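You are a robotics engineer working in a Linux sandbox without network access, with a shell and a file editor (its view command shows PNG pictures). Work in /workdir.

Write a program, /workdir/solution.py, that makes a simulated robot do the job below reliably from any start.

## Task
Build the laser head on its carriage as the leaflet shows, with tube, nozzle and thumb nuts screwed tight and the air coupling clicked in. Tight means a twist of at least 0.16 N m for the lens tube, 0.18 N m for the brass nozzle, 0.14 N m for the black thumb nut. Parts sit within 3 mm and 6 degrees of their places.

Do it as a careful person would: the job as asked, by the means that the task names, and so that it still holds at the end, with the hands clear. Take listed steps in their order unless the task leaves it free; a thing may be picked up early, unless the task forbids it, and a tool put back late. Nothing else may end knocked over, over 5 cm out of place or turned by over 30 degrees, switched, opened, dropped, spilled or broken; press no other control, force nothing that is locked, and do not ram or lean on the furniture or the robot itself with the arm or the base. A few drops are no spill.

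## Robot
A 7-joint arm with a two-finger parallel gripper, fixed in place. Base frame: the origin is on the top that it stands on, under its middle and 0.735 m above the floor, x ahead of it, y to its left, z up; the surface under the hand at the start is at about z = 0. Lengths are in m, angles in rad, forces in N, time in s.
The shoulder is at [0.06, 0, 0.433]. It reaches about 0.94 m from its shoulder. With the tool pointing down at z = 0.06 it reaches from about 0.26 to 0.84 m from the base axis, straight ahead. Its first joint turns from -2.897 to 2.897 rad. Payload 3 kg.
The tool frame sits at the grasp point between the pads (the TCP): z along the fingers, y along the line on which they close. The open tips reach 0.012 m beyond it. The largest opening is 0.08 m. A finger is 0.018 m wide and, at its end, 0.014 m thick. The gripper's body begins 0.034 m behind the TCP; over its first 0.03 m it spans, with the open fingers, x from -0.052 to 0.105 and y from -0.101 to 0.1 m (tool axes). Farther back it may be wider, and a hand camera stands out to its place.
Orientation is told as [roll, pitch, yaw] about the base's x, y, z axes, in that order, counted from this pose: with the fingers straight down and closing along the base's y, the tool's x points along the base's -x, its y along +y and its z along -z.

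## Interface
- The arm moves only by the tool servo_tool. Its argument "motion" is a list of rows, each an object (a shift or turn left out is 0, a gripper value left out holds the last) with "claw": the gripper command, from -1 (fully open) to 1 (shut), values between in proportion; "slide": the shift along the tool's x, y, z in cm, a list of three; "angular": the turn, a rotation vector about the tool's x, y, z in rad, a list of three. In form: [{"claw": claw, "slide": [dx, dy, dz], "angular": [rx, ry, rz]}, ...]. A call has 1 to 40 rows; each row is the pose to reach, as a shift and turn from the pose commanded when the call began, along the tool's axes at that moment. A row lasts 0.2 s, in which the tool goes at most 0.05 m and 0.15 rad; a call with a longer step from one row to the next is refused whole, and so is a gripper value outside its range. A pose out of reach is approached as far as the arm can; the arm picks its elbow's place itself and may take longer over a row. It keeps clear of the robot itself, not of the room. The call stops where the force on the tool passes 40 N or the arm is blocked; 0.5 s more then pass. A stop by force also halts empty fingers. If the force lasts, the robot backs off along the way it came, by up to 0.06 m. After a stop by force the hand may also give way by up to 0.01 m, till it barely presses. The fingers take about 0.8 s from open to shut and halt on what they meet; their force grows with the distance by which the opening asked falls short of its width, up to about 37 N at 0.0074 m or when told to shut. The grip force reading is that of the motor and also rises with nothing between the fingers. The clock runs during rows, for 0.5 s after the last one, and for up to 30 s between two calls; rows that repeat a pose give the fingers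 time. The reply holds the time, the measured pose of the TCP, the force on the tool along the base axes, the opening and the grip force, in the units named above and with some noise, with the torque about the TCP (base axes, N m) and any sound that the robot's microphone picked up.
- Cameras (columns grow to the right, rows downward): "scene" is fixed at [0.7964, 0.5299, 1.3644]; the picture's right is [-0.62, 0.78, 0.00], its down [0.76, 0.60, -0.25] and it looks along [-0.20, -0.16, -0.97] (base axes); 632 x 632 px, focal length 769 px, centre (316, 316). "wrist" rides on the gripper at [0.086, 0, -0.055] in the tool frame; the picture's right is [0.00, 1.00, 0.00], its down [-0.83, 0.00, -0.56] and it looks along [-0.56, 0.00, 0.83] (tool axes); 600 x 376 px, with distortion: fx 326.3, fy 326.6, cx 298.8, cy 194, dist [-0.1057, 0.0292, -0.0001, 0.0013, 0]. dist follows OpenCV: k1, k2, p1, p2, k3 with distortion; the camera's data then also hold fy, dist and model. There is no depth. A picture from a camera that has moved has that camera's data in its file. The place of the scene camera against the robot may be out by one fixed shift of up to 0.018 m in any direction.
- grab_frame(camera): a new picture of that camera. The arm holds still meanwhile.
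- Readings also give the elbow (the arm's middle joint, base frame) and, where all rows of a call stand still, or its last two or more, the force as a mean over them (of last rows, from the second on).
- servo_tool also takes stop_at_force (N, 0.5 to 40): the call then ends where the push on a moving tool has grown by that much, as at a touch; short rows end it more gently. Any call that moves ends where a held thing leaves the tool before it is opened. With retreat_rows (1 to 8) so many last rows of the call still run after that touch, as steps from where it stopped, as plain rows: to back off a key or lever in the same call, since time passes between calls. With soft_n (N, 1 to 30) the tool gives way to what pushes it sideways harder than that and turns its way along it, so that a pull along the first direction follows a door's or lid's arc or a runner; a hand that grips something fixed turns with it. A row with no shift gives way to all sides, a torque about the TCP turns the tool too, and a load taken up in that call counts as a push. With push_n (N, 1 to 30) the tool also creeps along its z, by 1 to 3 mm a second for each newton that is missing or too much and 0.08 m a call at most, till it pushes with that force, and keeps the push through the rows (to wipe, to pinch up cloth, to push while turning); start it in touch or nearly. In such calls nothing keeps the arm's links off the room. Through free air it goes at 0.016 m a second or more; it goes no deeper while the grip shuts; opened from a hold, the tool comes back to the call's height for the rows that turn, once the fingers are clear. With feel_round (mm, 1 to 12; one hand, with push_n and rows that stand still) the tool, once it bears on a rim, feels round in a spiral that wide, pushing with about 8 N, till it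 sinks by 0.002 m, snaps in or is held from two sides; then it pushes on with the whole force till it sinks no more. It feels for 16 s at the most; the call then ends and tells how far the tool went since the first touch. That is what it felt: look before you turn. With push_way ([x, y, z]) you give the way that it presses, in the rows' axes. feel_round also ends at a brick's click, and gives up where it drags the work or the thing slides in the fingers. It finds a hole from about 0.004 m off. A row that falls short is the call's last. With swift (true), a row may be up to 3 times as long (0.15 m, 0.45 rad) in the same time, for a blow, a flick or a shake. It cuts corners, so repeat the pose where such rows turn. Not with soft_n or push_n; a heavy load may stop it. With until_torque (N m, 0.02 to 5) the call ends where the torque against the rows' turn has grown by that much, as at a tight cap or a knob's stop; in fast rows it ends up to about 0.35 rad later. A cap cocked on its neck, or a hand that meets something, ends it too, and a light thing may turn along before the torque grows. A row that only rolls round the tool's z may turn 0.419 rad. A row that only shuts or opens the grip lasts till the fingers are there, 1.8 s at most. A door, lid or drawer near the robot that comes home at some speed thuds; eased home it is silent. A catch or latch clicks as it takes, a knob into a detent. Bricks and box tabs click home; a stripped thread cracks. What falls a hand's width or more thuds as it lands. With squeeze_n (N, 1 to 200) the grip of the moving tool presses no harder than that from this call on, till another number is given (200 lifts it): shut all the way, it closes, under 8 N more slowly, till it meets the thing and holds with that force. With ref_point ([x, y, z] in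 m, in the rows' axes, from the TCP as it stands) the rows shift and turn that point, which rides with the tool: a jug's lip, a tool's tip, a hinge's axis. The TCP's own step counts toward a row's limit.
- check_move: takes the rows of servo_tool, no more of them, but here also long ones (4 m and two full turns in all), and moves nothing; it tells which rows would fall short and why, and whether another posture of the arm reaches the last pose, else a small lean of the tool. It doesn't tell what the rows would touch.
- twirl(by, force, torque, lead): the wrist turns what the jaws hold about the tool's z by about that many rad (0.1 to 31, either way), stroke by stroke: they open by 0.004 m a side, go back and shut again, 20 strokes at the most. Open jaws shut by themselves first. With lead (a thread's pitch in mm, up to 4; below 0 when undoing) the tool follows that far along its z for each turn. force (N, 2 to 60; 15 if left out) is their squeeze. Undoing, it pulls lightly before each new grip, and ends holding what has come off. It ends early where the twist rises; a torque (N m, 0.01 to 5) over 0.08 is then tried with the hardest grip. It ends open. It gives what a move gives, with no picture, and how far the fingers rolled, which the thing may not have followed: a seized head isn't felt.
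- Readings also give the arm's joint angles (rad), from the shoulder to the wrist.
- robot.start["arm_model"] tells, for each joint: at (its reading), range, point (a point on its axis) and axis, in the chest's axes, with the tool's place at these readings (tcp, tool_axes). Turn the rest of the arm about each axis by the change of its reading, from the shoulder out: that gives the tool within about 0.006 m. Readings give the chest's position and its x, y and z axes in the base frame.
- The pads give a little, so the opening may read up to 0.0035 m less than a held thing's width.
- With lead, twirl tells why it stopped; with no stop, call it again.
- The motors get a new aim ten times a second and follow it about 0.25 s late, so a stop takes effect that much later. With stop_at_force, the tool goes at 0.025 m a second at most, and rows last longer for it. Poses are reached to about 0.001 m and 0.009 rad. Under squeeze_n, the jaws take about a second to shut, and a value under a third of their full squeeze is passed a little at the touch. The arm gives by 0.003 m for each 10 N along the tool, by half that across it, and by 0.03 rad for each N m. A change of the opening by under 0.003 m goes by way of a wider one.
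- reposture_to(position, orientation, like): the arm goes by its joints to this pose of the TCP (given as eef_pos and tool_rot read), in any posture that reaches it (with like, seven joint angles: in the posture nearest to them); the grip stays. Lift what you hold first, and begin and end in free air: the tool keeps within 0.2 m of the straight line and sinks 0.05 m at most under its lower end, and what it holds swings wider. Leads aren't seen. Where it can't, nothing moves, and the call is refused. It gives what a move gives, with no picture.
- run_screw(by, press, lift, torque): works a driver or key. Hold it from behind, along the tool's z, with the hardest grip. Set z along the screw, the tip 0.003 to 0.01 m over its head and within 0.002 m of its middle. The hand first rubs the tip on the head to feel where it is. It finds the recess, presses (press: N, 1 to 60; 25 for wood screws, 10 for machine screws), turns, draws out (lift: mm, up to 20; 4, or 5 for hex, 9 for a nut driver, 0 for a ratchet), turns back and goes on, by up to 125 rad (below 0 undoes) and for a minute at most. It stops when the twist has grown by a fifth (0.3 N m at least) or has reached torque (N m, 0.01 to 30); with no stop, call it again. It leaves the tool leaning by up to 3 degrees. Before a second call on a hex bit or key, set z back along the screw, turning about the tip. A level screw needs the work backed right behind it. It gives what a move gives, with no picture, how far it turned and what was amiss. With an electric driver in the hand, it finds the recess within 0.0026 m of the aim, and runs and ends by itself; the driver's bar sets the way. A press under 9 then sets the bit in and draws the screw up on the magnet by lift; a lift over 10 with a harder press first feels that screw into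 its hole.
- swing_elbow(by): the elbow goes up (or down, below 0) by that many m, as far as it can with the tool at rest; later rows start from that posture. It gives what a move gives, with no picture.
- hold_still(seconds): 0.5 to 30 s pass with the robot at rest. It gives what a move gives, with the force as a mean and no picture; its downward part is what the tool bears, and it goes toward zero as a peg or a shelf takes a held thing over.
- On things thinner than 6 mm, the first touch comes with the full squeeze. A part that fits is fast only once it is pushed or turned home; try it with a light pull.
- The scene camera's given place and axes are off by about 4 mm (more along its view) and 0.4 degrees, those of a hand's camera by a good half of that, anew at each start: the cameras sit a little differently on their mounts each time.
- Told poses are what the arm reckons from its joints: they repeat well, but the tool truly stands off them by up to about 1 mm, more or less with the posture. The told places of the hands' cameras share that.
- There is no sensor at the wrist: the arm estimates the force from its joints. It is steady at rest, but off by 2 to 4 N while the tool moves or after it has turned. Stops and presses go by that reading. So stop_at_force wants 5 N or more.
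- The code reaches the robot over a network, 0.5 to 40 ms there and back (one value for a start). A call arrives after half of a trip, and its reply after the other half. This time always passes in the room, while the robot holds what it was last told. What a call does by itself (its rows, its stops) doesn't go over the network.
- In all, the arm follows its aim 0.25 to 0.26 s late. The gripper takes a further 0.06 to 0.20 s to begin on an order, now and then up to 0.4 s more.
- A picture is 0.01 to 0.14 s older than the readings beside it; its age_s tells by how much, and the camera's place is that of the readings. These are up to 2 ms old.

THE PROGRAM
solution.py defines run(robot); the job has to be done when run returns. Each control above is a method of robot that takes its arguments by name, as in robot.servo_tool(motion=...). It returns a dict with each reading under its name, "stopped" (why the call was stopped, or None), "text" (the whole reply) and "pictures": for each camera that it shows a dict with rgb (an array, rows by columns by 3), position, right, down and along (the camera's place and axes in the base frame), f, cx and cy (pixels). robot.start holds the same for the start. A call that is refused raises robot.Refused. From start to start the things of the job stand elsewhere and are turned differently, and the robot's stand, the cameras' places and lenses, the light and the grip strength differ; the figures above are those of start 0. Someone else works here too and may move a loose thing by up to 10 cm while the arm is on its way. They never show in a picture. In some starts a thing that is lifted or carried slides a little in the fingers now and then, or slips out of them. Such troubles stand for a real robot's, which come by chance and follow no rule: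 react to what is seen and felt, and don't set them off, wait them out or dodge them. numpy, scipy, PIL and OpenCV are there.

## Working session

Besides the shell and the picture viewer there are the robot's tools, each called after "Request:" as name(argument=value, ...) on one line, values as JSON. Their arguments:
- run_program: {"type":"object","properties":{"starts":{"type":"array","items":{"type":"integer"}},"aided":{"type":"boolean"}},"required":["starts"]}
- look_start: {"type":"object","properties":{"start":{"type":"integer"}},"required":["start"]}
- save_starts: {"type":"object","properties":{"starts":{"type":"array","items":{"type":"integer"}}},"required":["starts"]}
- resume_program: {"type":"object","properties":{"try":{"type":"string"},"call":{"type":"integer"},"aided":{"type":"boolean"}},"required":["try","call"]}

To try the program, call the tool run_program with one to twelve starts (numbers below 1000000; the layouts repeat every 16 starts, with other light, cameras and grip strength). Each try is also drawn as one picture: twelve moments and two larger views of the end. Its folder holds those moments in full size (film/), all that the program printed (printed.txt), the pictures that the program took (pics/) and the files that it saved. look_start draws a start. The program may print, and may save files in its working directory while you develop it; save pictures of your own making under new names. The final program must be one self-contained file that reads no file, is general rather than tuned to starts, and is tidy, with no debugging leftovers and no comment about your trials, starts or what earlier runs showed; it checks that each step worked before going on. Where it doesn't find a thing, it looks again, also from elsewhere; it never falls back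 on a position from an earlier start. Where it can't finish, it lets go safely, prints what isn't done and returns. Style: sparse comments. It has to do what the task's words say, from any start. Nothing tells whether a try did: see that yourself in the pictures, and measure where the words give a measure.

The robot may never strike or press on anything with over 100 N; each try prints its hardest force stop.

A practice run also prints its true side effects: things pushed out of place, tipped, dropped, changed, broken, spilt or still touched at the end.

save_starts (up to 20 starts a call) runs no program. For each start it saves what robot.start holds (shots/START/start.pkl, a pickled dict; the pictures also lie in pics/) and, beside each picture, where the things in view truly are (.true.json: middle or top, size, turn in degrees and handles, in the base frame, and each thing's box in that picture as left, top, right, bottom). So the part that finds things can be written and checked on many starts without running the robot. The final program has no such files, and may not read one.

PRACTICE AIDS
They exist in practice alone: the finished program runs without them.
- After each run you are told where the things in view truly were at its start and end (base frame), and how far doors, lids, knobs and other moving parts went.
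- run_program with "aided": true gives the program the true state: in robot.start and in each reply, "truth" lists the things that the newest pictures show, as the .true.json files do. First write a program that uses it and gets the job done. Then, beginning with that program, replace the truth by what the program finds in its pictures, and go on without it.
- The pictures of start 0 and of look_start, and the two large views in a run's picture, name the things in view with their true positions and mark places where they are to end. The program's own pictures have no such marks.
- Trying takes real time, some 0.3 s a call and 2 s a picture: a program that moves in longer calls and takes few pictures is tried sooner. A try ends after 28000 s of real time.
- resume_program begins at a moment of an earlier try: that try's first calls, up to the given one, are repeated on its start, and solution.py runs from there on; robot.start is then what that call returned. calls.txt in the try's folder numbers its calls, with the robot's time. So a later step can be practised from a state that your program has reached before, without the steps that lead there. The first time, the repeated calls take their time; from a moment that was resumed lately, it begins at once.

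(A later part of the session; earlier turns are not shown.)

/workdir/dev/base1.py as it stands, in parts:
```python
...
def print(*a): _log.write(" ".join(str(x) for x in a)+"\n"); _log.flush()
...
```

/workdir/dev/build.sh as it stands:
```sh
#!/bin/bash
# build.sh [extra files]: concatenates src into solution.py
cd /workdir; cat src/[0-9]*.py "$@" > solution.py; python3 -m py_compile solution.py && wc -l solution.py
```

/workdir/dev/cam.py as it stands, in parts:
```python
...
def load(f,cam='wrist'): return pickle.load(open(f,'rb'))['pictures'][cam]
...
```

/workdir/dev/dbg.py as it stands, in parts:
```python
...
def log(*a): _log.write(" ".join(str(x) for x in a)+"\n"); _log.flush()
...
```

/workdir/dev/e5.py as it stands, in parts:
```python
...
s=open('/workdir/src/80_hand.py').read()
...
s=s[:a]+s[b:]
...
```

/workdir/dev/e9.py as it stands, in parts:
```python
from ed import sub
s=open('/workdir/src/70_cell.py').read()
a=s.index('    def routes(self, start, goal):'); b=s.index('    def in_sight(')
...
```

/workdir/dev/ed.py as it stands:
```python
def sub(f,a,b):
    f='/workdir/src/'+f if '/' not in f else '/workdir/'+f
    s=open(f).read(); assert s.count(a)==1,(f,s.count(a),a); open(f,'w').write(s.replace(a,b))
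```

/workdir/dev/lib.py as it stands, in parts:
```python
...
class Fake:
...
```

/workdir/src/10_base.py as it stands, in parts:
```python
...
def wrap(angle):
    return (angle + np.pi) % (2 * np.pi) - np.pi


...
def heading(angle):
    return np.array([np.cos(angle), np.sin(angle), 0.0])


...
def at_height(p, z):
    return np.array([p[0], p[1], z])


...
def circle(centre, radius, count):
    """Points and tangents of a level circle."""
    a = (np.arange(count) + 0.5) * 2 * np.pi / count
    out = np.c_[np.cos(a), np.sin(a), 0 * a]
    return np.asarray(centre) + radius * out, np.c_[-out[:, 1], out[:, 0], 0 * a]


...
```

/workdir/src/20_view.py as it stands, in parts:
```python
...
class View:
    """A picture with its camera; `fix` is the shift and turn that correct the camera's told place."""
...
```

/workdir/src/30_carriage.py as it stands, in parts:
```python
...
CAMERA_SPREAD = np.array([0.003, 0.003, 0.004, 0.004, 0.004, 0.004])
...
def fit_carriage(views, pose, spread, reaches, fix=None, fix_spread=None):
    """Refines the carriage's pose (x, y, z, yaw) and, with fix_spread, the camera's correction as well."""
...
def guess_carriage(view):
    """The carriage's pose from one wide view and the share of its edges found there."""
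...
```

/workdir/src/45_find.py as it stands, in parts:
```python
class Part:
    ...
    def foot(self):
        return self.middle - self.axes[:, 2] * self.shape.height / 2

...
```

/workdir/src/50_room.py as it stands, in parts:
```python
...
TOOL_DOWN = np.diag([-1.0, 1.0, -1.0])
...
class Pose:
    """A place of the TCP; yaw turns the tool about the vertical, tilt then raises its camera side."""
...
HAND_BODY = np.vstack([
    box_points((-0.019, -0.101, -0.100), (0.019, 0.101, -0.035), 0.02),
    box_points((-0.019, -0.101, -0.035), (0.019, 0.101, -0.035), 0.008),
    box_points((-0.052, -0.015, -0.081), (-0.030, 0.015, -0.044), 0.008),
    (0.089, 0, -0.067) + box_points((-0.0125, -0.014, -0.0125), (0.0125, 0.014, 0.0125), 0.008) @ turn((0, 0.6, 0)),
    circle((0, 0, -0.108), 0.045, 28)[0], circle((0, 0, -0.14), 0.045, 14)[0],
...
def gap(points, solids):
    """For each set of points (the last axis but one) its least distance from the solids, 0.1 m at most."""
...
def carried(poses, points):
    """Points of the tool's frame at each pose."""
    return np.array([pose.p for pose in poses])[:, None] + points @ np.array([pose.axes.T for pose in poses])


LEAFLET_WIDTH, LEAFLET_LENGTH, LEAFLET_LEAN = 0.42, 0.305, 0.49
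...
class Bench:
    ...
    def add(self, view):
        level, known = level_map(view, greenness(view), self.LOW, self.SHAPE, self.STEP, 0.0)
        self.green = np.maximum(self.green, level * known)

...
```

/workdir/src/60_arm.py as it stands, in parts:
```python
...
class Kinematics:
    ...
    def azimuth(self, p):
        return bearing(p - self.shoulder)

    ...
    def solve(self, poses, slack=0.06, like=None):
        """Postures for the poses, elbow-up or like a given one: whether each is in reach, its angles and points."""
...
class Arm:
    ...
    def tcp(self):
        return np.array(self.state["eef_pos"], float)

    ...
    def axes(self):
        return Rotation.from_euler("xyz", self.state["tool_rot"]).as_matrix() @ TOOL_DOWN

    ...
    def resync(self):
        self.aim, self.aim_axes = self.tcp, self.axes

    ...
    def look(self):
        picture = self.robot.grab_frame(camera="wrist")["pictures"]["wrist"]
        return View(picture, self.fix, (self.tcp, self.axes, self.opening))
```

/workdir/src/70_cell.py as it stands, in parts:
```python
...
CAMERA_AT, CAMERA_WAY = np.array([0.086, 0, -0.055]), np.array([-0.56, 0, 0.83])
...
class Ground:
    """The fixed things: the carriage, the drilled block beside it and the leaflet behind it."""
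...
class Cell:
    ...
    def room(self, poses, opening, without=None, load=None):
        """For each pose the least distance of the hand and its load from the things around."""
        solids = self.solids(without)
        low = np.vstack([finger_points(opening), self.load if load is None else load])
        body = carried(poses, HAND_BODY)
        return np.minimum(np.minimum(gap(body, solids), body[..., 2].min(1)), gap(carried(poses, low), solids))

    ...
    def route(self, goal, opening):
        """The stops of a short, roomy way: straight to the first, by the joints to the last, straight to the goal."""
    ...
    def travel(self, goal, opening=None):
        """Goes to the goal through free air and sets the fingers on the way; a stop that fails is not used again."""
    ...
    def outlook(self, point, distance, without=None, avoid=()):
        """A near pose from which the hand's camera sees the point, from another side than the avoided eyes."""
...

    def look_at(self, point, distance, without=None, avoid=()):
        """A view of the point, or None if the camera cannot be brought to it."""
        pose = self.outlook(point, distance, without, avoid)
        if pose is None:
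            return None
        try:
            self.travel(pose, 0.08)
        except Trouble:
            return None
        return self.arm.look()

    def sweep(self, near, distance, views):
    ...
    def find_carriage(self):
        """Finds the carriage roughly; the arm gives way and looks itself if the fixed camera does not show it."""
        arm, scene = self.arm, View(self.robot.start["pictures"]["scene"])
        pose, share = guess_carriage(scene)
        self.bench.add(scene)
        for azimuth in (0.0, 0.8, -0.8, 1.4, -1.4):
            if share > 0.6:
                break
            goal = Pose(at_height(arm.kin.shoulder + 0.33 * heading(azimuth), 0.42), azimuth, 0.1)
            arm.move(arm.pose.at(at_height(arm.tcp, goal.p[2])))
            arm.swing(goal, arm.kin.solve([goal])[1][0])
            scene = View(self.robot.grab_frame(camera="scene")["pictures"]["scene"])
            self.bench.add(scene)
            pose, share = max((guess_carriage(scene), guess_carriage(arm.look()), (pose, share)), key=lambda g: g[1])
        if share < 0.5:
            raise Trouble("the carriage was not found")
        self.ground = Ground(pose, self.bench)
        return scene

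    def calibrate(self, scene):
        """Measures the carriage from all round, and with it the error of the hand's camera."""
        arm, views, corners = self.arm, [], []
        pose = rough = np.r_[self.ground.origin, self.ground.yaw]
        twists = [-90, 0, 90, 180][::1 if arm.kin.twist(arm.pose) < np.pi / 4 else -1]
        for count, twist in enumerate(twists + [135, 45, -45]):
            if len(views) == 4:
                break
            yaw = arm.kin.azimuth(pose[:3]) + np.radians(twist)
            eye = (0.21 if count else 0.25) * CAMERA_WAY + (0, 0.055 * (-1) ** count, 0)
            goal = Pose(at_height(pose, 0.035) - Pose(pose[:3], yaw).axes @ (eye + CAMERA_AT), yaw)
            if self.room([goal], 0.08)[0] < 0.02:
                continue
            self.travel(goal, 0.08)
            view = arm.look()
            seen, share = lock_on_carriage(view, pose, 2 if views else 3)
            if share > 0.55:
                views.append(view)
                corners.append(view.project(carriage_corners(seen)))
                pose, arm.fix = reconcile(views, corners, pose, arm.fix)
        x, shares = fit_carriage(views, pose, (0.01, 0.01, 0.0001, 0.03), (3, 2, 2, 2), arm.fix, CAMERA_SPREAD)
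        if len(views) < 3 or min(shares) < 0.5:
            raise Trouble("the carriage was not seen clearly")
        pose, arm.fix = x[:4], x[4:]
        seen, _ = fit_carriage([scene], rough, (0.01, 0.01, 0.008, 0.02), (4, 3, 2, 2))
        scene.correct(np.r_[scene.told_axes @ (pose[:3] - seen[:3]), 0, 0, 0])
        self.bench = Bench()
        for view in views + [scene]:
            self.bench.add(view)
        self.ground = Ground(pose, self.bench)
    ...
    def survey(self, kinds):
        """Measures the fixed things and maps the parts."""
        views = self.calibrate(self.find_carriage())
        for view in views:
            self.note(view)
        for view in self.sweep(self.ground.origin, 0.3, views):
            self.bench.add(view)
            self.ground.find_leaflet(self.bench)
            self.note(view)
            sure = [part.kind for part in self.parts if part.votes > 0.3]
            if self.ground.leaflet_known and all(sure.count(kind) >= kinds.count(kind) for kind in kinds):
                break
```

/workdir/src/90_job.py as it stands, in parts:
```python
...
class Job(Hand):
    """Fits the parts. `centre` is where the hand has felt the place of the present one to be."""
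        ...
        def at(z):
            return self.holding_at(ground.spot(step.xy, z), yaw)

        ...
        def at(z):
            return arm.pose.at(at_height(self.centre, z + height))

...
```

View /workdir/v/a.png

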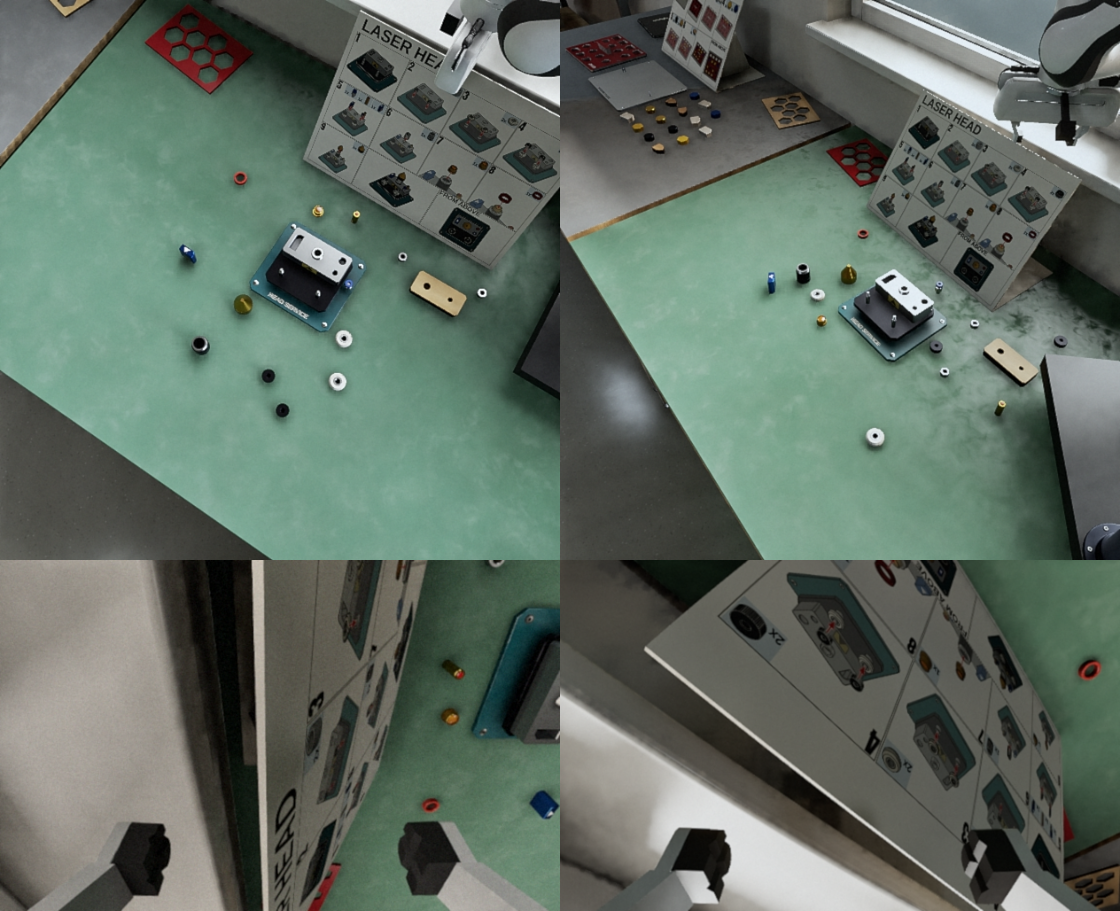

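```bash
cd /workdir/dev && cat > /tmp/e1.py <<'EOF'
from ed import sub
sub('70_cell.py','''        for azimuth in (0.0, 0.8, -0.8, 1.4, -1.4):
            if share > 0.6:
                break
            goal = Pose(at_height(arm.kin.shoulder + 0.33 * heading(azimuth), 0.42), azimuth, 0.1)
            arm.move(arm.pose.at(at_height(arm.tcp, goal.p[2])))
''','''        goals = [Pose(at_height(arm.kin.shoulder + 0.33 * heading(a), 0.42), a, 0.1) for a in np.arange(-1.2, 1.5, 0.6)]
        goals.sort(key=lambda goal: -self.bench.at(circle(goal.p, 0.15, 24)[0]).mean())
        for goal in goals[:3]:
            if share > 0.6:
                break
            arm.move(arm.pose.at(at_height(arm.tcp, goal.p[2])))
''')
sub('70_cell.py','''    def calibrate(self, scene):
''','''    def leave_wall(self):
        """Brings a hand that is near the wall or the leaflet forward, over the leaflet's top."""
        arm = self.arm
        if gap(carried([arm.pose], HAND_BODY), self.ground.tall)[0] < 0.06:
            height = max(arm.tcp[2], LEAFLET_LENGTH + 0.04)
            for place in (arm.tcp, self.ground.origin):
                arm.move(arm.pose.at(at_height(place, height)))

    def calibrate(self, scene):
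''')
sub('70_cell.py','''            if self.room([goal], 0.08)[0] < 0.02:
                continue
            self.travel(goal, 0.08)
            view = arm.look()
''','''            view = self.room([goal], 0.08)[0] > 0.02 and self.look_from(goal)
            if not view:
                continue
''')
sub('70_cell.py','''    def look_at(self, point, distance, without=None, avoid=()):
        """A view of the point, or None if the camera cannot be brought to it."""
        pose = self.outlook(point, distance, without, avoid)
        if pose is None:
            return None
        try:
            self.travel(pose, 0.08)
        except Trouble:
            return None
        return self.arm.look()
''','''    def look_from(self, pose):
        """The view from that pose, or None if the hand cannot be brought there."""
        try:
            self.travel(pose, 0.08)
        except Trouble:
            return None
        return self.arm.look()

    def look_at(self, point, distance, without=None, avoid=()):
        pose = self.outlook(point, distance, without, avoid)
        return pose and self.look_from(pose)
''')
sub('70_cell.py','''        views = self.calibrate(self.find_carriage())
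''','''        scene = self.find_carriage()
        self.leave_wall()
        views = self.calibrate(scene)
''')
sub('70_cell.py','''        x, shares = fit_carriage(views, pose, (0.01, 0.01, 0.0001, 0.03), (3, 2, 2, 2), arm.fix, CAMERA_SPREAD)
''','''        x, shares = fit_carriage(views, pose, (0.01, 0.01, 0.0001, 0.03), (3, 2, 2, 2), arm.fix, CAMERA_SPREAD)
''')
EOF
PYTHONPATH=. python3 /tmp/e1.py; awk 'length>120{print FILENAME":"FNR}' ../src/*.py; cat > t40.py <<'EOF'
from lib import *
from multiprocessing import Pool
import json
def one(n):
    cv2.setNumThreads(1)
    st=pickle.load(open('/workdir/shots/%s/start.pkl'%n,'rb')); job=Job(Fake(st)); arm=job.arm
    scene=View(st['pictures']['scene']); pose,share=guess_carriage(scene); job.bench.add(scene)
    if pose is None: return n,'NO CARRIAGE'
    g=job.ground=Ground(pose,job.bench); notes=[]
    def move(goal,*a,**k):
        ok,q,_=arm.kin.solve([goal],0.0,[arm.state['joint angles']])
        notes.append('mv' if ok[0] else 'MV-UNREACH'); setq(goal,q[0]); return True
    def setq(p,q):
        arm.state=dict(arm.state,eef_pos=p.p.tolist(),tool_rot=Rotation.from_matrix(p.axes@TOOL_DOWN).as_euler('xyz').tolist()); arm.state['joint angles']=list(q); arm.resync()
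    arm.move=move; job.leave_wall(); got=0; t0=time.time()
    twists=[-90,0,90,180][::1 if arm.kin.twist(arm.pose)<np.pi/4 else -1]
    for count,twist in enumerate(twists+[135,45,-45]):
        if got==4: break
        yaw=arm.kin.azimuth(pose[:3])+np.radians(twist)
        eye=(0.21 if count else 0.25)*CAMERA_WAY+(0,0.055*(-1)**count,0)
        goal=Pose(at_height(pose,0.035)-Pose(pose[:3],yaw).axes@(eye+CAMERA_AT),yaw)
        if job.room([goal],0.08)[0]<=0.02: notes.append('room%d'%twist); continue
        try: s=job.route(goal,0.08); setq(goal,s[-1].posture); got+=1
        except Trouble: notes.append('noway%d'%twist)
    return n,round(share,2),pose[[0,1,3]].round(2).tolist(),g.leaflet_known,got,notes,st['eef_pos']
ns=sorted(int(x) for x in os.listdir('/workdir/shots') if int(sys.argv[1])<=int(x)<=int(sys.argv[2]))
with Pool(2) as P: R=P.map(one,ns,1)
print(len(R),'min share',min(r[1] for r in R))
ref={}
for r in R: ref.setdefault(r[0]%16,[]).append(r[2])
for r in R:
    m=np.array(ref[r[0]%16]); off=np.abs(np.r_[np.median(m[:,:2],0)-r[2][:2],np.median(wrap(m[:,2]-r[2][2]))*0.2]).max()
    if r[1]<0.7 or not r[3] or r[4]<4 or r[5] or off>0.03: print(r,round(off,3))
EOF
```

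```text
(no output)
```

Request:
save_starts(starts=[200,201,202,203,204,205,206,207,208,209,210,211,212,213,214,215,216,217,218,219])

```text
shots/200: start.pkl, pics/000_scene.true.json, pics/000_wrist.true.json
shots/201: start.pkl, pics/000_scene.true.json, pics/000_wrist.true.json
shots/202: start.pkl, pics/000_scene.true.json, pics/000_wrist.true.json
shots/203: start.pkl, pics/000_scene.true.json, pics/000_wrist.true.json
shots/204: start.pkl, pics/000_scene.true.json, pics/000_wrist.true.json
shots/205: start.pkl, pics/000_scene.true.json, pics/000_wrist.true.json
shots/206: start.pkl, pics/000_scene.true.json, pics/000_wrist.true.json
shots/207: start.pkl, pics/000_scene.true.json, pics/000_wrist.true.json
shots/208: start.pkl, pics/000_scene.true.json, pics/000_wrist.true.json
shots/209: start.pkl, pics/000_scene.true.json, pics/000_wrist.true.json
shots/210: start.pkl, pics/000_scene.true.json, pics/000_wrist.true.json
shots/211: start.pkl, pics/000_scene.true.json, pics/000_wrist.true.json
shots/212: start.pkl, pics/000_scene.true.json, pics/000_wrist.true.json
shots/213: start.pkl, pics/000_scene.true.json, pics/000_wrist.true.json
shots/214: start.pkl, pics/000_scene.true.json, pics/000_wrist.true.json
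shots/215: start.pkl, pics/000_scene.true.json, pics/000_wrist.true.json
shots/216: start.pkl, pics/000_scene.true.json, pics/000_wrist.true.json
shots/217: start.pkl, pics/000_scene.true.json, pics/000_wrist.true.json
shots/218: start.pkl, pics/000_scene.true.json, pics/000_wrist.true.json
shots/219: start.pkl, pics/000_scene.true.json, pics/000_wrist.true.json
```

Request:
save_starts(starts=[220,221,222,223,224,225,226,227,228,229,230,231,232,233,234,235,236,237,238,239])

```text
shots/220: start.pkl, pics/000_scene.true.json, pics/000_wrist.true.json
shots/221: start.pkl, pics/000_scene.true.json, pics/000_wrist.true.json
shots/222: start.pkl, pics/000_scene.true.json, pics/000_wrist.true.json
shots/223: start.pkl, pics/000_scene.true.json, pics/000_wrist.true.json
shots/224: start.pkl, pics/000_scene.true.json, pics/000_wrist.true.json
shots/225: start.pkl, pics/000_scene.true.json, pics/000_wrist.true.json
shots/226: start.pkl, pics/000_scene.true.json, pics/000_wrist.true.json
shots/227: start.pkl, pics/000_scene.true.json, pics/000_wrist.true.json
shots/228: start.pkl, pics/000_scene.true.json, pics/000_wrist.true.json
shots/229: start.pkl, pics/000_scene.true.json, pics/000_wrist.true.json
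shots/230: start.pkl, pics/000_scene.true.json, pics/000_wrist.true.json
shots/231: start.pkl, pics/000_scene.true.json, pics/000_wrist.true.json
shots/232: start.pkl, pics/000_scene.true.json, pics/000_wrist.true.json
shots/233: start.pkl, pics/000_scene.true.json, pics/000_wrist.true.json
shots/234: start.pkl, pics/000_scene.true.json, pics/000_wrist.true.json
shots/235: start.pkl, pics/000_scene.true.json, pics/000_wrist.true.json
shots/236: start.pkl, pics/000_scene.true.json, pics/000_wrist.true.json
shots/237: start.pkl, pics/000_scene.true.json, pics/000_wrist.true.json
shots/238: start.pkl, pics/000_scene.true.json, pics/000_wrist.true.json
shots/239: start.pkl, pics/000_scene.true.json, pics/000_wrist.true.json
```

Request:
save_starts(starts=[240,241,242,243,244,245,246,247,248,249,250,251,252,253,254,255,256,257,258,259])

```text
shots/240: start.pkl, pics/000_scene.true.json, pics/000_wrist.true.json
shots/241: start.pkl, pics/000_scene.true.json, pics/000_wrist.true.json
shots/242: start.pkl, pics/000_scene.true.json, pics/000_wrist.true.json
shots/243: start.pkl, pics/000_scene.true.json, pics/000_wrist.true.json
shots/244: start.pkl, pics/000_scene.true.json, pics/000_wrist.true.json
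shots/245: start.pkl, pics/000_scene.true.json, pics/000_wrist.true.json
shots/246: start.pkl, pics/000_scene.true.json, pics/000_wrist.true.json
shots/247: start.pkl, pics/000_scene.true.json, pics/000_wrist.true.json
shots/248: start.pkl, pics/000_scene.true.json, pics/000_wrist.true.json
shots/249: start.pkl, pics/000_scene.true.json, pics/000_wrist.true.json
shots/250: start.pkl, pics/000_scene.true.json, pics/000_wrist.true.json
shots/251: start.pkl, pics/000_scene.true.json, pics/000_wrist.true.json
shots/252: start.pkl, pics/000_scene.true.json, pics/000_wrist.true.json
shots/253: start.pkl, pics/000_scene.true.json, pics/000_wrist.true.json
shots/254: start.pkl, pics/000_scene.true.json, pics/000_wrist.true.json
shots/255: start.pkl, pics/000_scene.true.json, pics/000_wrist.true.json
shots/256: start.pkl, pics/000_scene.true.json, pics/000_wrist.true.json
shots/257: start.pkl, pics/000_scene.true.json, pics/000_wrist.true.json
shots/258: start.pkl, pics/000_scene.true.json, pics/000_wrist.true.json
shots/259: start.pkl, pics/000_scene.true.json, pics/000_wrist.true.json
```

Request:
save_starts(starts=[260,261,262,263,264,265,266,267,268,269,270,271,272,273,274,275,276,277,278,279])

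```text
shots/260: start.pkl, pics/000_scene.true.json, pics/000_wrist.true.json
shots/261: start.pkl, pics/000_scene.true.json, pics/000_wrist.true.json
shots/262: start.pkl, pics/000_scene.true.json, pics/000_wrist.true.json
shots/263: start.pkl, pics/000_scene.true.json, pics/000_wrist.true.json
shots/264: start.pkl, pics/000_scene.true.json, pics/000_wrist.true.json
shots/265: start.pkl, pics/000_scene.true.json, pics/000_wrist.true.json
shots/266: start.pkl, pics/000_scene.true.json, pics/000_wrist.true.json
shots/267: start.pkl, pics/000_scene.true.json, pics/000_wrist.true.json
shots/268: start.pkl, pics/000_scene.true.json, pics/000_wrist.true.json
shots/269: start.pkl, pics/000_scene.true.json, pics/000_wrist.true.json
shots/270: start.pkl, pics/000_scene.true.json, pics/000_wrist.true.json
shots/271: start.pkl, pics/000_scene.true.json, pics/000_wrist.true.json
shots/272: start.pkl, pics/000_scene.true.json, pics/000_wrist.true.json
shots/273: start.pkl, pics/000_scene.true.json, pics/000_wrist.true.json
shots/274: start.pkl, pics/000_scene.true.json, pics/000_wrist.true.json
shots/275: start.pkl, pics/000_scene.true.json, pics/000_wrist.true.json
shots/276: start.pkl, pics/000_scene.true.json, pics/000_wrist.true.json
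shots/277: start.pkl, pics/000_scene.true.json, pics/000_wrist.true.json
shots/278: start.pkl, pics/000_scene.true.json, pics/000_wrist.true.json
shots/279: start.pkl, pics/000_scene.true.json, pics/000_wrist.true.json
```

```bash
cd /workdir/dev && time python3 t40.py 0 1000
```

```text
119 min share 0.53
(9, 0.93, [0.37, 0.29, 3.92], True, 4, ['mv', 'mv'], [0.4791, 0.0769, 0.2754]) 0.01
(18, 0.89, [0.28, 0.48, 3.93], True, 4, ['mv', 'mv'], [0.4756, 0.2957, 0.2849]) 0.005
(46, 0.85, [0.53, 0.14, 3.14], True, 4, ['mv', 'mv'], [0.4283, -0.2265, 0.3714]) 0.0
(63, 0.91, [0.53, 0.24, 3.14], True, 4, ['mv', 'mv'], [0.4741, -0.1042, 0.2887]) 0.0
(130, 0.82, [0.28, 0.46, 3.92], True, 4, ['mv', 'mv'], [0.4713, 0.2294, 0.3137]) 0.015
(205, 0.87, [0.4, -0.28, 2.35], False, 4, [], [0.4713, 0.115, 0.3135]) 0.002
(209, 0.74, [0.47, 0.22, 0.0], False, 4, [], [0.2746, 0.4, 0.3573]) 0.01
(210, 0.94, [0.28, 0.48, 3.93], True, 4, ['mv', 'mv'], [0.6338, 0.2232, 0.2654]) 0.005
(212, 0.97, [0.48, 0.19, 3.15], True, 4, ['mv', 'mv'], [0.4778, -0.1181, 0.2999]) 0.002
(217, 0.96, [0.38, 0.31, 3.92], True, 4, ['mv', 'mv'], [0.4851, 0.0092, 0.304]) 0.02
(222, 0.93, [0.53, 0.14, 3.15], True, 4, ['mv', 'mv'], [0.4486, -0.1344, 0.3732]) 0.002
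(240, 0.88, [0.48, 0.13, 3.14], True, 4, ['mv', 'mv'], [0.4648, -0.1383, 0.2957]) 0.01
(244, 0.53, [0.48, 0.19, 3.13], False, 4, [], [0.424, 0.3089, 0.3422]) 0.002
(253, 0.79, [0.4, -0.28, 2.36], False, 4, [], [0.4407, -0.2027, 0.349]) 0.0
(256, 0.6, [0.47, 0.14, 3.13], True, 4, [], [0.4489, 0.3343, 0.3362]) 0.01
(258, 0.95, [0.28, 0.47, 3.93], True, 4, ['mv', 'mv'], [0.4708, 0.2351, 0.3002]) 0.005
(261, 0.8, [0.4, 0.31, 6.27], True, 4, [], [0.4254, 0.3645, 0.3502]) 0.03
(265, 0.86, [0.38, 0.29, 3.92], True, 4, ['mv', 'mv'], [0.4808, 0.0652, 0.2712]) 0.0
(274, 0.92, [0.28, 0.48, 3.93], True, 4, ['mv', 'mv'], [0.4521, 0.3305, 0.3129]) 0.005
real	0m56.131s
user	1m46.134s
sys	0m3.627s
```

```bash
cd /workdir && dev/build.sh dev/dbg.py dev/main.py; cat > dev/sum.sh <<'EOF'
#!/bin/bash
cd /workdir; for d in runs/$1_*; do echo "${d#runs/} n=$(grep -cE '^FOOT' $d/log.txt) foot[$(grep -E '^FOOT' $d/log.txt | awk '{printf "%s ",$NF}')] $(grep -E '^(  !|  REF|TAKEBACK|FAST.*False)|passed its limit|blocked' $d/log.txt | cut -c1-50 | tr '\n' '|' | cut -c1-${2:-400}) puts=$(grep -c ^PUT $d/log.txt) $(grep 'STEP left spacer' $d/log.txt | cut -c17-)"; done
EOF
chmod +x dev/sum.sh
```

```text
2071 solution.py
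```

Request:
run_program(starts=[113,63,130,210,244,256,205,261], aided=true)

```text
start 113: the program ran to its end; ended at 989 s after 314 calls; force stops 0; side effects: none; picture: runs/036_start113/film.png
truly, at the start (base frame, m): blue mirror slide middle [0.089, 0.31, 0.018], turned 82.0 degrees; red dot pointer middle [0.694, 0.038, 0.017], turned -20.0 degrees; mounted lens middle [0.244, 0.337, 0.008], turned 52.0 degrees; red seal ring middle [0.362, 0.301, 0.004], turned 40.0 degrees; steel spacer middle [0.775, 0.334, 0.005], turned 164.0 degrees; white guide wheel middle [0.632, 0.19, 0.006], turned 83.0 degrees; steel spacer middle [0.465, 0.092, 0.005], turned -115.0 degrees; white guide wheel middle [0.45, 0.341, 0.006], turned -28.0 degrees; air coupling middle [0.576, 0.213, 0.015], turned -78.0 degrees; lens tube middle [0.646, 0.247, 0.018], turned 115.0 degrees; brass nozzle middle [0.256, 0.002, 0.021], turned -42.0 degrees; black thumb nut middle [0.708, 0.232, 0.007], turned -21.0 degrees; black thumb nut middle [0.564, 0.061, 0.007], turned -29.0 degrees
truly, at the end (base frame, m): blue mirror slide middle [0.426, 0.24, 0.06], turned 0.0 degrees; red dot pointer middle [0.514, 0.253, 0.059], turned -34.0 degrees; steel spacer middle [0.432, 0.18, 0.039], turned 157.0 degrees; white guide wheel middle [0.432, 0.18, 0.05], turned -1.0 degrees; white guide wheel middle [0.508, 0.18, 0.05], turned -47.0 degrees; air coupling middle [0.514, 0.227, 0.065], turned -76.0 degrees; lens tube middle [0.47, 0.24, 0.078], turned 137.0 degrees; brass nozzle middle [0.47, 0.24, 0.11], turned 104.0 degrees; black thumb nut middle [0.508, 0.18, 0.062], turned 99.0 degrees; black thumb nut middle [0.432, 0.18, 0.062], turned 70.0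 degrees; leaflet middle [0.401, 0.485, 0.133], turned 1.0 degrees; drilled block middle [0.69, 0.31, 0.008], turned 0.0 degrees

start 63: the program ran to its end; ended at 1023 s after 323 calls; force stops 1, the hardest at 40 N; side effects: none; picture: runs/036_start63/film.png
truly, at the start (base frame, m): blue mirror slide middle [0.738, 0.323, 0.018], turned 88.0 degrees; red dot pointer middle [0.513, 0.093, 0.017], turned -69.0 degrees; mounted lens middle [0.581, 0.116, 0.008], turned -64.0 degrees; red seal ring middle [0.747, 0.138, 0.004], turned 96.0 degrees; steel spacer middle [0.241, 0.094, 0.005], turned 99.0 degrees; white guide wheel middle [0.384, 0.376, 0.006], turned 95.0 degrees; steel spacer middle [0.399, 0.111, 0.005], turned -56.0 degrees; white guide wheel middle [0.413, 0.304, 0.006], turned -129.0 degrees; air coupling middle [0.457, 0.219, 0.023], turned 104.0 degrees; lens tube middle [0.622, 0.453, 0.018], turned -65.0 degrees; brass nozzle middle [0.6, 0.349, 0.021], turned -71.0 degrees; black thumb nut middle [0.439, 0.47, 0.007], turned -140.0 degrees; black thumb nut middle [0.492, 0.433, 0.007], turned -174.0 degrees; leaflet middle [0.454, -0.056, 0.133], turned 179.0 degrees; drilled block middle [0.31, 0.14, 0.008], turned 180.0 degrees
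truly, at the end (base frame, m): blue mirror slide middle [0.574, 0.21, 0.06], turned 180.0 degrees; red dot pointer middle [0.486, 0.197, 0.059], turned -59.0 degrees; white guide wheel middle [0.492, 0.27, 0.05], turned 71.0 degrees; white guide wheel middle [0.568, 0.27, 0.05], turned 159.0 degrees; air coupling middle [0.487, 0.223, 0.065], turned 110.0 degrees; lens tube middle [0.53, 0.21, 0.078], turned -12.0 degrees; brass nozzle middle [0.53, 0.21, 0.11], turned -44.0 degrees; black thumb nut middle [0.492, 0.27, 0.062], turned -163.0 degrees; black thumb nut middle [0.568, 0.27, 0.062], turned 54.0 degrees; leaflet middle [0.454, -0.056, 0.133], turned 179.0 degrees; drilled block middle [0.31, 0.14, 0.008], turned 180.0 degrees

start 130: the program ran to its end; ended at 1078 s after 369 calls; force stops 0; side effects: none; picture: runs/036_start130/film.png
truly, at the start (base frame, m): blue mirror slide middle [0.324, 0.727, 0.018], turned 98.0 degrees; red dot pointer middle [0.085, 0.277, 0.017], turned -129.0 degrees; mounted lens middle [0.246, 0.61, 0.008], turned 8.0 degrees; red seal ring middle [0.518, 0.553, 0.004], turned 92.0 degrees; steel spacer middle [0.154, 0.368, 0.005], turned 147.0 degrees; white guide wheel middle [0.012, 0.485, 0.006], turned 87.0 degrees; steel spacer middle [0.275, 0.307, 0.005], turned -71.0 degrees; white guide wheel middle [0.313, 0.629, 0.006], turned 158.0 degrees; air coupling middle [0.356, 0.378, 0.015], turned -166.0 degrees; lens tube middle [0.361, 0.667, 0.018], turned 142.0 degrees; brass nozzle middle [0.374, 0.57, 0.021], turned 154.0 degrees; black thumb nut middle [0.209, 0.383, 0.007], turned -91.0 degrees; black thumb nut middle [0.251, 0.146, 0.007], turned -20.0 degrees; leaflet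 middle [0.534, 0.342, 0.133], turned -137.0 degrees; drilled block middle [0.191, 0.247, 0.008], turned -135.0 degrees
truly, at the end (base frame, m): blue mirror slide middle [0.328, 0.484, 0.06], turned -135.0 degrees; red dot pointer middle [0.275, 0.412, 0.059], turned 155.0 degrees; white guide wheel middle [0.228, 0.468, 0.05], turned 60.0 degrees; white guide wheel middle [0.281, 0.522, 0.05], turned 167.0 degrees; air coupling middle [0.257, 0.431, 0.065], turned -158.0 degrees; lens tube middle [0.297, 0.453, 0.078], turned 142.0 degrees; brass nozzle middle [0.297, 0.453, 0.11], turned 116.0 degrees; black thumb nut middle [0.281, 0.522, 0.062], turned -92.0 degrees; black thumb nut middle [0.228, 0.468, 0.062], turned 78.0 degrees; leaflet middle [0.534, 0.342, 0.133], turned -137.0 degrees; drilled block middle [0.191, 0.247, 0.008], turned -135.0 degrees

start 210: the program ran to its end; ended at 1022 s after 311 calls; force stops 1, the hardest at 40 N; side effects: none; picture: runs/036_start210/film.png
truly, at the start (base frame, m): blue mirror slide middle [0.324, 0.727, 0.018], turned 98.0 degrees; red dot pointer middle [0.085, 0.277, 0.017], turned -129.0 degrees; mounted lens middle [0.245, 0.61, 0.008], turned 8.0 degrees; red seal ring middle [0.517, 0.553, 0.004], turned 92.0 degrees; steel spacer middle [0.154, 0.368, 0.005], turned 147.0 degrees; white guide wheel middle [0.012, 0.485, 0.006], turned 87.0 degrees; steel spacer middle [0.275, 0.307, 0.005], turned -71.0 degrees; white guide wheel middle [0.312, 0.629, 0.006], turned 158.0 degrees; air coupling middle [0.356, 0.379, 0.015], turned -166.0 degrees; lens tube middle [0.36, 0.667, 0.018], turned 142.0 degrees; brass nozzle middle [0.373, 0.57, 0.021], turned 154.0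 degrees; black thumb nut middle [0.209, 0.383, 0.007], turned -91.0 degrees; black thumb nut middle [0.251, 0.146, 0.007], turned -20.0 degrees; leaflet middle [0.534, 0.342, 0.133], turned -137.0 degrees
truly, at the end (base frame, m): blue mirror slide middle [0.328, 0.484, 0.06], turned -135.0 degrees; red dot pointer middle [0.275, 0.412, 0.059], turned 166.0 degrees; white guide wheel middle [0.228, 0.468, 0.05], turned 60.0 degrees; white guide wheel middle [0.281, 0.522, 0.05], turned 167.0 degrees; air coupling middle [0.256, 0.431, 0.065], turned -158.0 degrees; lens tube middle [0.297, 0.453, 0.078], turned 149.0 degrees; brass nozzle middle [0.297, 0.453, 0.11], turned 121.0 degrees; black thumb nut middle [0.281, 0.522, 0.062], turned -83.0 degrees; black thumb nut middle [0.228, 0.468, 0.062], turned 150.0 degrees; leaflet middle [0.534, 0.342, 0.133], turned -137.0 degrees; drilled block middle [0.191, 0.248, 0.008], turned -135.0 degrees

start 244: the program ran to its end; ended at 976 s after 300 calls; force stops 0; side effects: none; picture: runs/036_start244/film.png
truly, at the start (base frame, m): blue mirror slide middle [0.342, 0.242, 0.018], turned 141.0 degrees; red dot pointer middle [0.299, 0.221, 0.017], turned -26.0 degrees; mounted lens middle [0.783, 0.095, 0.008], turned 45.0 degrees; red seal ring middle [0.691, 0.248, 0.004], turned 167.0 degrees; steel spacer middle [0.573, 0.322, 0.005], turned -20.0 degrees; steel spacer middle [0.182, 0.262, 0.005], turned -82.0 degrees; white guide wheel middle [0.341, 0.369, 0.006], turned 159.0 degrees; air coupling middle [0.333, 0.191, 0.015], turned -60.0 degrees; lens tube middle [0.586, 0.119, 0.018], turned 24.0 degrees; brass nozzle middle [0.825, 0.347, 0.021], turned -57.0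 degrees; black thumb nut middle [0.436, 0.393, 0.007], turned -140.0 degrees; black thumb nut middle [0.255, 0.262, 0.007], turned -18.0 degrees; drilled block middle [0.26, 0.09, 0.008], turned 180.0 degrees
truly, at the end (base frame, m): blue mirror slide middle [0.524, 0.16, 0.06], turned -180.0 degrees; red dot pointer middle [0.436, 0.147, 0.059], turned -88.0 degrees; white guide wheel middle [0.518, 0.22, 0.05], turned 154.0 degrees; white guide wheel middle [0.442, 0.22, 0.05], turned 135.0 degrees; air coupling middle [0.436, 0.173, 0.065], turned -70.0 degrees; lens tube middle [0.48, 0.16, 0.078], turned -158.0 degrees; brass nozzle middle [0.48, 0.16, 0.11], turned 36.0 degrees; black thumb nut middle [0.518, 0.22, 0.062], turned -91.0 degrees; black thumb nut middle [0.442, 0.22, 0.062], turned 121.0 degrees; leaflet middle [0.44, -0.085, 0.133], turned -179.0 degrees; drilled block middle [0.26, 0.09, 0.008], turned 180.0 degrees

start 256: the program ran to its end; ended at 1135 s after 369 calls; force stops 0; side effects: none; picture: runs/036_start256/film.png
truly, at the start (base frame, m): blue mirror slide middle [0.863, 0.255, 0.018], turned 167.0 degrees; mounted lens middle [0.581, 0.026, 0.008], turned -67.0 degrees; red seal ring middle [0.719, 0.129, 0.004], turned -10.0 degrees; white guide wheel middle [0.457, 0.327, 0.006], turned -147.0 degrees; steel spacer middle [0.299, 0.364, 0.005], turned 93.0 degrees; white guide wheel middle [0.296, -0.068, 0.006], turned -62.0 degrees; lens tube middle [0.73, 0.033, 0.018], turned 34.0 degrees; brass nozzle middle [0.652, 0.178, 0.021], turned 165.0 degrees; black thumb nut middle [0.471, 0.012, 0.007], turned -43.0 degrees; black thumb nut middle [0.205, 0.382, 0.007], turned 122.0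 degrees
truly, at the end (base frame, m): blue mirror slide middle [0.524, 0.11, 0.06], turned 180.0 degrees; red dot pointer middle [0.436, 0.097, 0.059], turned -98.0 degrees; white guide wheel middle [0.518, 0.17, 0.05], turned -165.0 degrees; white guide wheel middle [0.442, 0.17, 0.05], turned -50.0 degrees; air coupling middle [0.436, 0.123, 0.065], turned 140.0 degrees; lens tube middle [0.48, 0.11, 0.078], turned -164.0 degrees; brass nozzle middle [0.48, 0.11, 0.11], turned 25.0 degrees; black thumb nut middle [0.518, 0.17, 0.062], turned 19.0 degrees; black thumb nut middle [0.442, 0.17, 0.062], turned -42.0 degrees; leaflet middle [0.577, -0.154, 0.133], turned -177.0 degrees; drilled block middle [0.26, 0.04, 0.008], turned 180.0 degrees

start 205: the program ran to its end; ended at 1827 s after 657 calls; force stops 0; side effects: none; picture: runs/036_start205/film.png
truly, at the start (base frame, m): blue mirror slide middle [0.676, -0.455, 0.018], turned 102.0 degrees; red dot pointer middle [0.316, -0.433, 0.017], turned -164.0 degrees; mounted lens middle [0.719, -0.329, 0.008], turned -98.0 degrees; red seal ring middle [0.599, -0.447, 0.004], turned -166.0 degrees; steel spacer middle [0.287, -0.06, 0.005], turned -41.0 degrees; white guide wheel middle [0.369, -0.135, 0.006], turned 104.0 degrees; steel spacer middle [0.286, -0.234, 0.005], turned -22.0 degrees; white guide wheel middle [0.588, -0.326, 0.006], turned 123.0 degrees; air coupling middle [0.499, -0.214, 0.015], turned 107.0 degrees; lens tube middle [0.779, -0.258, 0.018], turned -180.0 degrees; brass nozzle middle [0.618, -0.508, 0.021], turned 44.0 degrees; black thumb nut middle [0.096, -0.158, 0.007], turned -158.0 degrees; black thumb nut middle [0.458, 0.036, 0.007],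 turned -92.0 degrees
truly, at the end (base frame, m): blue mirror slide middle [0.676, -0.455, 0.018], turned 102.0 degrees; red dot pointer middle [0.316, -0.433, 0.017], turned -164.0 degrees; mounted lens middle [0.719, -0.329, 0.008], turned -98.0 degrees; red seal ring middle [0.599, -0.447, 0.004], turned -166.0 degrees; steel spacer middle [0.398, -0.227, 0.039], turned -69.0 degrees; white guide wheel middle [0.451, -0.281, 0.05], turned 59.0 degrees; steel spacer middle [0.451, -0.282, 0.039], turned -16.0 degrees; white guide wheel middle [0.398, -0.227, 0.05], turned 114.0 degrees; air coupling middle [0.36, -0.257, 0.065], turned 91.0 degrees; lens tube middle [0.779, -0.258, 0.018], turned -180.0 degrees; brass nozzle middle [0.618, -0.508, 0.021], turned 44.0 degrees; black thumb nut middle [0.397, -0.228, 0.062], turned 17.0 degrees; black thumb nut middle [0.451, -0.281, 0.062], turned 80.0 degrees
Stopped: call cap. Not fitted: pointer, mirror slide, lens tube, lens, seal ring, nozzle.

start 261: the program ran to its end; ended at 971 s after 282 calls; force stops 0; side effects: none; picture: runs/036_start261/film.png
truly, at the start (base frame, m): blue mirror slide middle [0.469, 0.36, 0.018], turned 21.0 degrees; red dot pointer middle [0.547, 0.246, 0.017], turned -35.0 degrees; mounted lens middle [0.348, 0.107, 0.008], turned 3.0 degrees; red seal ring middle [0.117, 0.352, 0.004], turned 106.0 degrees; steel spacer middle [0.462, 0.467, 0.005], turned -132.0 degrees; white guide wheel middle [0.746, 0.215, 0.006], turned -83.0 degrees; steel spacer middle [0.523, 0.197, 0.005], turned 78.0 degrees; white guide wheel middle [0.665, 0.162, 0.006], turned 45.0 degrees; air coupling middle [0.635, 0.326, 0.015], turned -24.0 degrees; lens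 tube middle [0.252, 0.221, 0.018], turned 87.0 degrees; brass nozzle middle [0.353, 0.205, 0.021], turned -41.0 degrees; black thumb nut middle [0.535, 0.342, 0.007], turned -117.0 degrees; black thumb nut middle [0.688, 0.358, 0.007], turned 144.0 degrees; leaflet middle [0.36, 0.602, 0.133], turned -1.0 degrees; drilled block middle [0.59, 0.41, 0.008], turned 0.0 degrees
truly, at the end (base frame, m): blue mirror slide middle [0.326, 0.34, 0.06], turned 0.0 degrees; red dot pointer middle [0.414, 0.353, 0.059], turned -37.0 degrees; steel spacer middle [0.408, 0.28, 0.039], turned -135.0 degrees; white guide wheel middle [0.408, 0.28, 0.05], turned -65.0 degrees; steel spacer middle [0.332, 0.28, 0.039], turned 96.0 degrees; white guide wheel middle [0.332, 0.28, 0.05], turned 85.0 degrees; air coupling middle [0.414, 0.327, 0.065], turned -5.0 degrees; lens tube middle [0.37, 0.34, 0.078], turned -76.0 degrees; brass nozzle middle [0.37, 0.34, 0.11], turned 36.0 degrees; black thumb nut middle [0.332, 0.28, 0.062], turned 46.0 degrees; black thumb nut middle [0.408, 0.28, 0.062], turned -52.0 degrees; leaflet middle [0.36, 0.602, 0.133], turned -1.0 degrees; drilled block middle [0.59, 0.41, 0.008], turned 0.0 degrees
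```

```bash
cd /workdir; dev/sum.sh 031
```

```text
031_* n= foot[]  puts= grep: runs/031_*/log.txt: No such file or directory
grep: runs/031_*/log.txt: No such file or directory
grep: runs/031_*/log.txt: No such file or directory
grep: runs/031_*/log.txt: No such file or directory
grep: runs/031_*/log.txt: No such file or directory
```

```bash
cd /workdir; dev/sum.sh 036 2>&1 | head -80; ls runs | tail -12
```

```text
036_start113 n=13 foot[0.7 0.7 -0.1 0.1 0.6 0.6 0.6 0.6 0.4 0.7 0.8 1.0 0.4 ]  puts=2  call 19
036_start130 n=14 foot[0.8 0.6 17.3 0.1 -0.1 1.2 0.7 0.9 0.5 0.5 0.8 0.8 0.9 0.3 ]   REFUSED reposture_to {'position': [-0.3840695564|  REFUSED reposture_to {'position': [-0.3840695564|  REFUSED reposture_to {'position': [-0.3504332992|  REFUSED reposture_to {'position': [-0.3830698104|  REFUSED reposture_to {'position': [-0.3494692928|  REFUSED reposture_to {'position': [-0.3306345198|  REFUSED reposture_to {'position': [-0.3840695564|  REFUSED reposture_to {'position': [-0.350 puts=1  call 47
036_start205 n=7 foot[0.3 0.1 -0.4 -0.3 0.3 0.6 0.1 ]   ! travel Trouble a move ended early (out of reac|  REFUSED reposture_to {'position': [0.17157994528|  REFUSED reposture_to {'position': [0.17157994528|  REFUSED reposture_to {'position': [0.19389500998|  REFUSED reposture_to {'position': [0.06162933013|  REFUSED reposture_to {'position': [0.06162933013|  REFUSED reposture_to {'position': [0.06162933013|  ! travel Trouble there is no clear way|   puts=2  call 53
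036_start210 n=13 foot[0.4 0.3 -0.2 -0.2 0.3 0.5 0.4 0.3 0.4 0.6 0.6 0.4 0.1 ]   #300 servo 12 {'stop_at_force': 5.0} 893.8 [0.29| puts=1  call 27
036_start244 n=13 foot[0.2 0.3 -0.2 -0.4 0.6 0.3 0.6 0.2 0.3 0.6 0.4 0.6 -0.0 ]  puts=1  call 19
036_start256 n=13 foot[0.2 0.3 -0.4 -0.4 0.2 0.6 1.0 0.1 0.3 0.6 0.4 0.8 -0.0 ]   ! travel Trouble a move ended early (stopped in |  ! check_fingers Dropped the nozzle left the fing|  ! insert Dropped the nozzle left the fingers| puts=6  call 17
036_start261 n=13 foot[0.4 0.6 -0.2 -0.1 0.6 0.7 0.6 0.5 0.5 1.0 0.6 0.8 0.6 ]  puts=0  call 17
036_start63 n=14 foot[2.3 2.1 1.9 1.6 2.0 None 2.2 2.8 1.8 2.2 2.3 2.3 2.4 1.9 ]   #137 servo 1 {'squeeze_n': 30} 384.9 [0.4398, 0.|  ! check_fingers Dropped the nut left the fingers|  ! insert Dropped the nut left the fingers| puts=2  call 19
030_start70
030_start73
030_start80
030_start96
036_start113
036_start130
036_start205
036_start210
036_start244
036_start256
036_start261
036_start63
```

```bash
cd /workdir; cat dev/sum.sh dev/cl.sh; wc -l src/*.py; grep -n "passed its limit" runs/036_start63/log.txt runs/036_start210/log.txt | cut -c1-300
```

```text
#!/bin/bash
cd /workdir; for d in runs/$1_*; do echo "${d#runs/} n=$(grep -cE '^FOOT' $d/log.txt) foot[$(grep -E '^FOOT' $d/log.txt | awk '{printf "%s ",$NF}')] $(grep -E '^(  !|  REF|TAKEBACK|FAST.*False)|passed its limit|blocked' $d/log.txt | cut -c1-50 | tr '\n' '|' | cut -c1-${2:-400}) puts=$(grep -c ^PUT $d/log.txt) $(grep 'STEP left spacer' $d/log.txt | cut -c17-)"; done
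#!/bin/bash
grep -E "^(STEP|HOLD|IN|FAST|FOOT|TAKEBACK|PUT|END|  !|  REF)" runs/$1/log.txt | cut -c1-${2:-110} | tr '\n' '|' | sed 's/|STEP/\nSTEP/g' | cut -c1-${3:-900}; echo
   88 src/10_base.py
  139 src/20_view.py
  132 src/30_carriage.py
   96 src/40_parts.py
  256 src/45_find.py
  151 src/50_room.py
  165 src/60_arm.py
  377 src/70_cell.py
  378 src/80_hand.py
  210 src/90_job.py
 1992 total
runs/036_start63/log.txt:192:  #137 servo 1 {'squeeze_n': 30} 384.9 [0.4398, 0.4698, 0.0146] [0.0, 0.0, 1.463] F [0.6, 1.2, -1.1] o 0.0228 27.9 q [0.9, -0.0, 1.8, 0.0, 0.4, -0.6] ['stops so far: 1, the hardest at 40 N', 'stopped in row 1: the force on the tool passed its limit at 40 N (the readings 
runs/036_start210/log.txt:414:  #300 servo 12 {'stop_at_force': 5.0} 893.8 [0.2972, 0.4539, 0.1089] [0.007, -0.004, -2.845] F [-0.6, -0.1, -1.8] o 0.0345 24.4 q [0.5, -0.0, 2.3, 0.0, 0.3, -2.4] ['stops so far: 1, the hardest at 40 N', 'stopped in row 10: the force on the tool passed its limit at 40 
```

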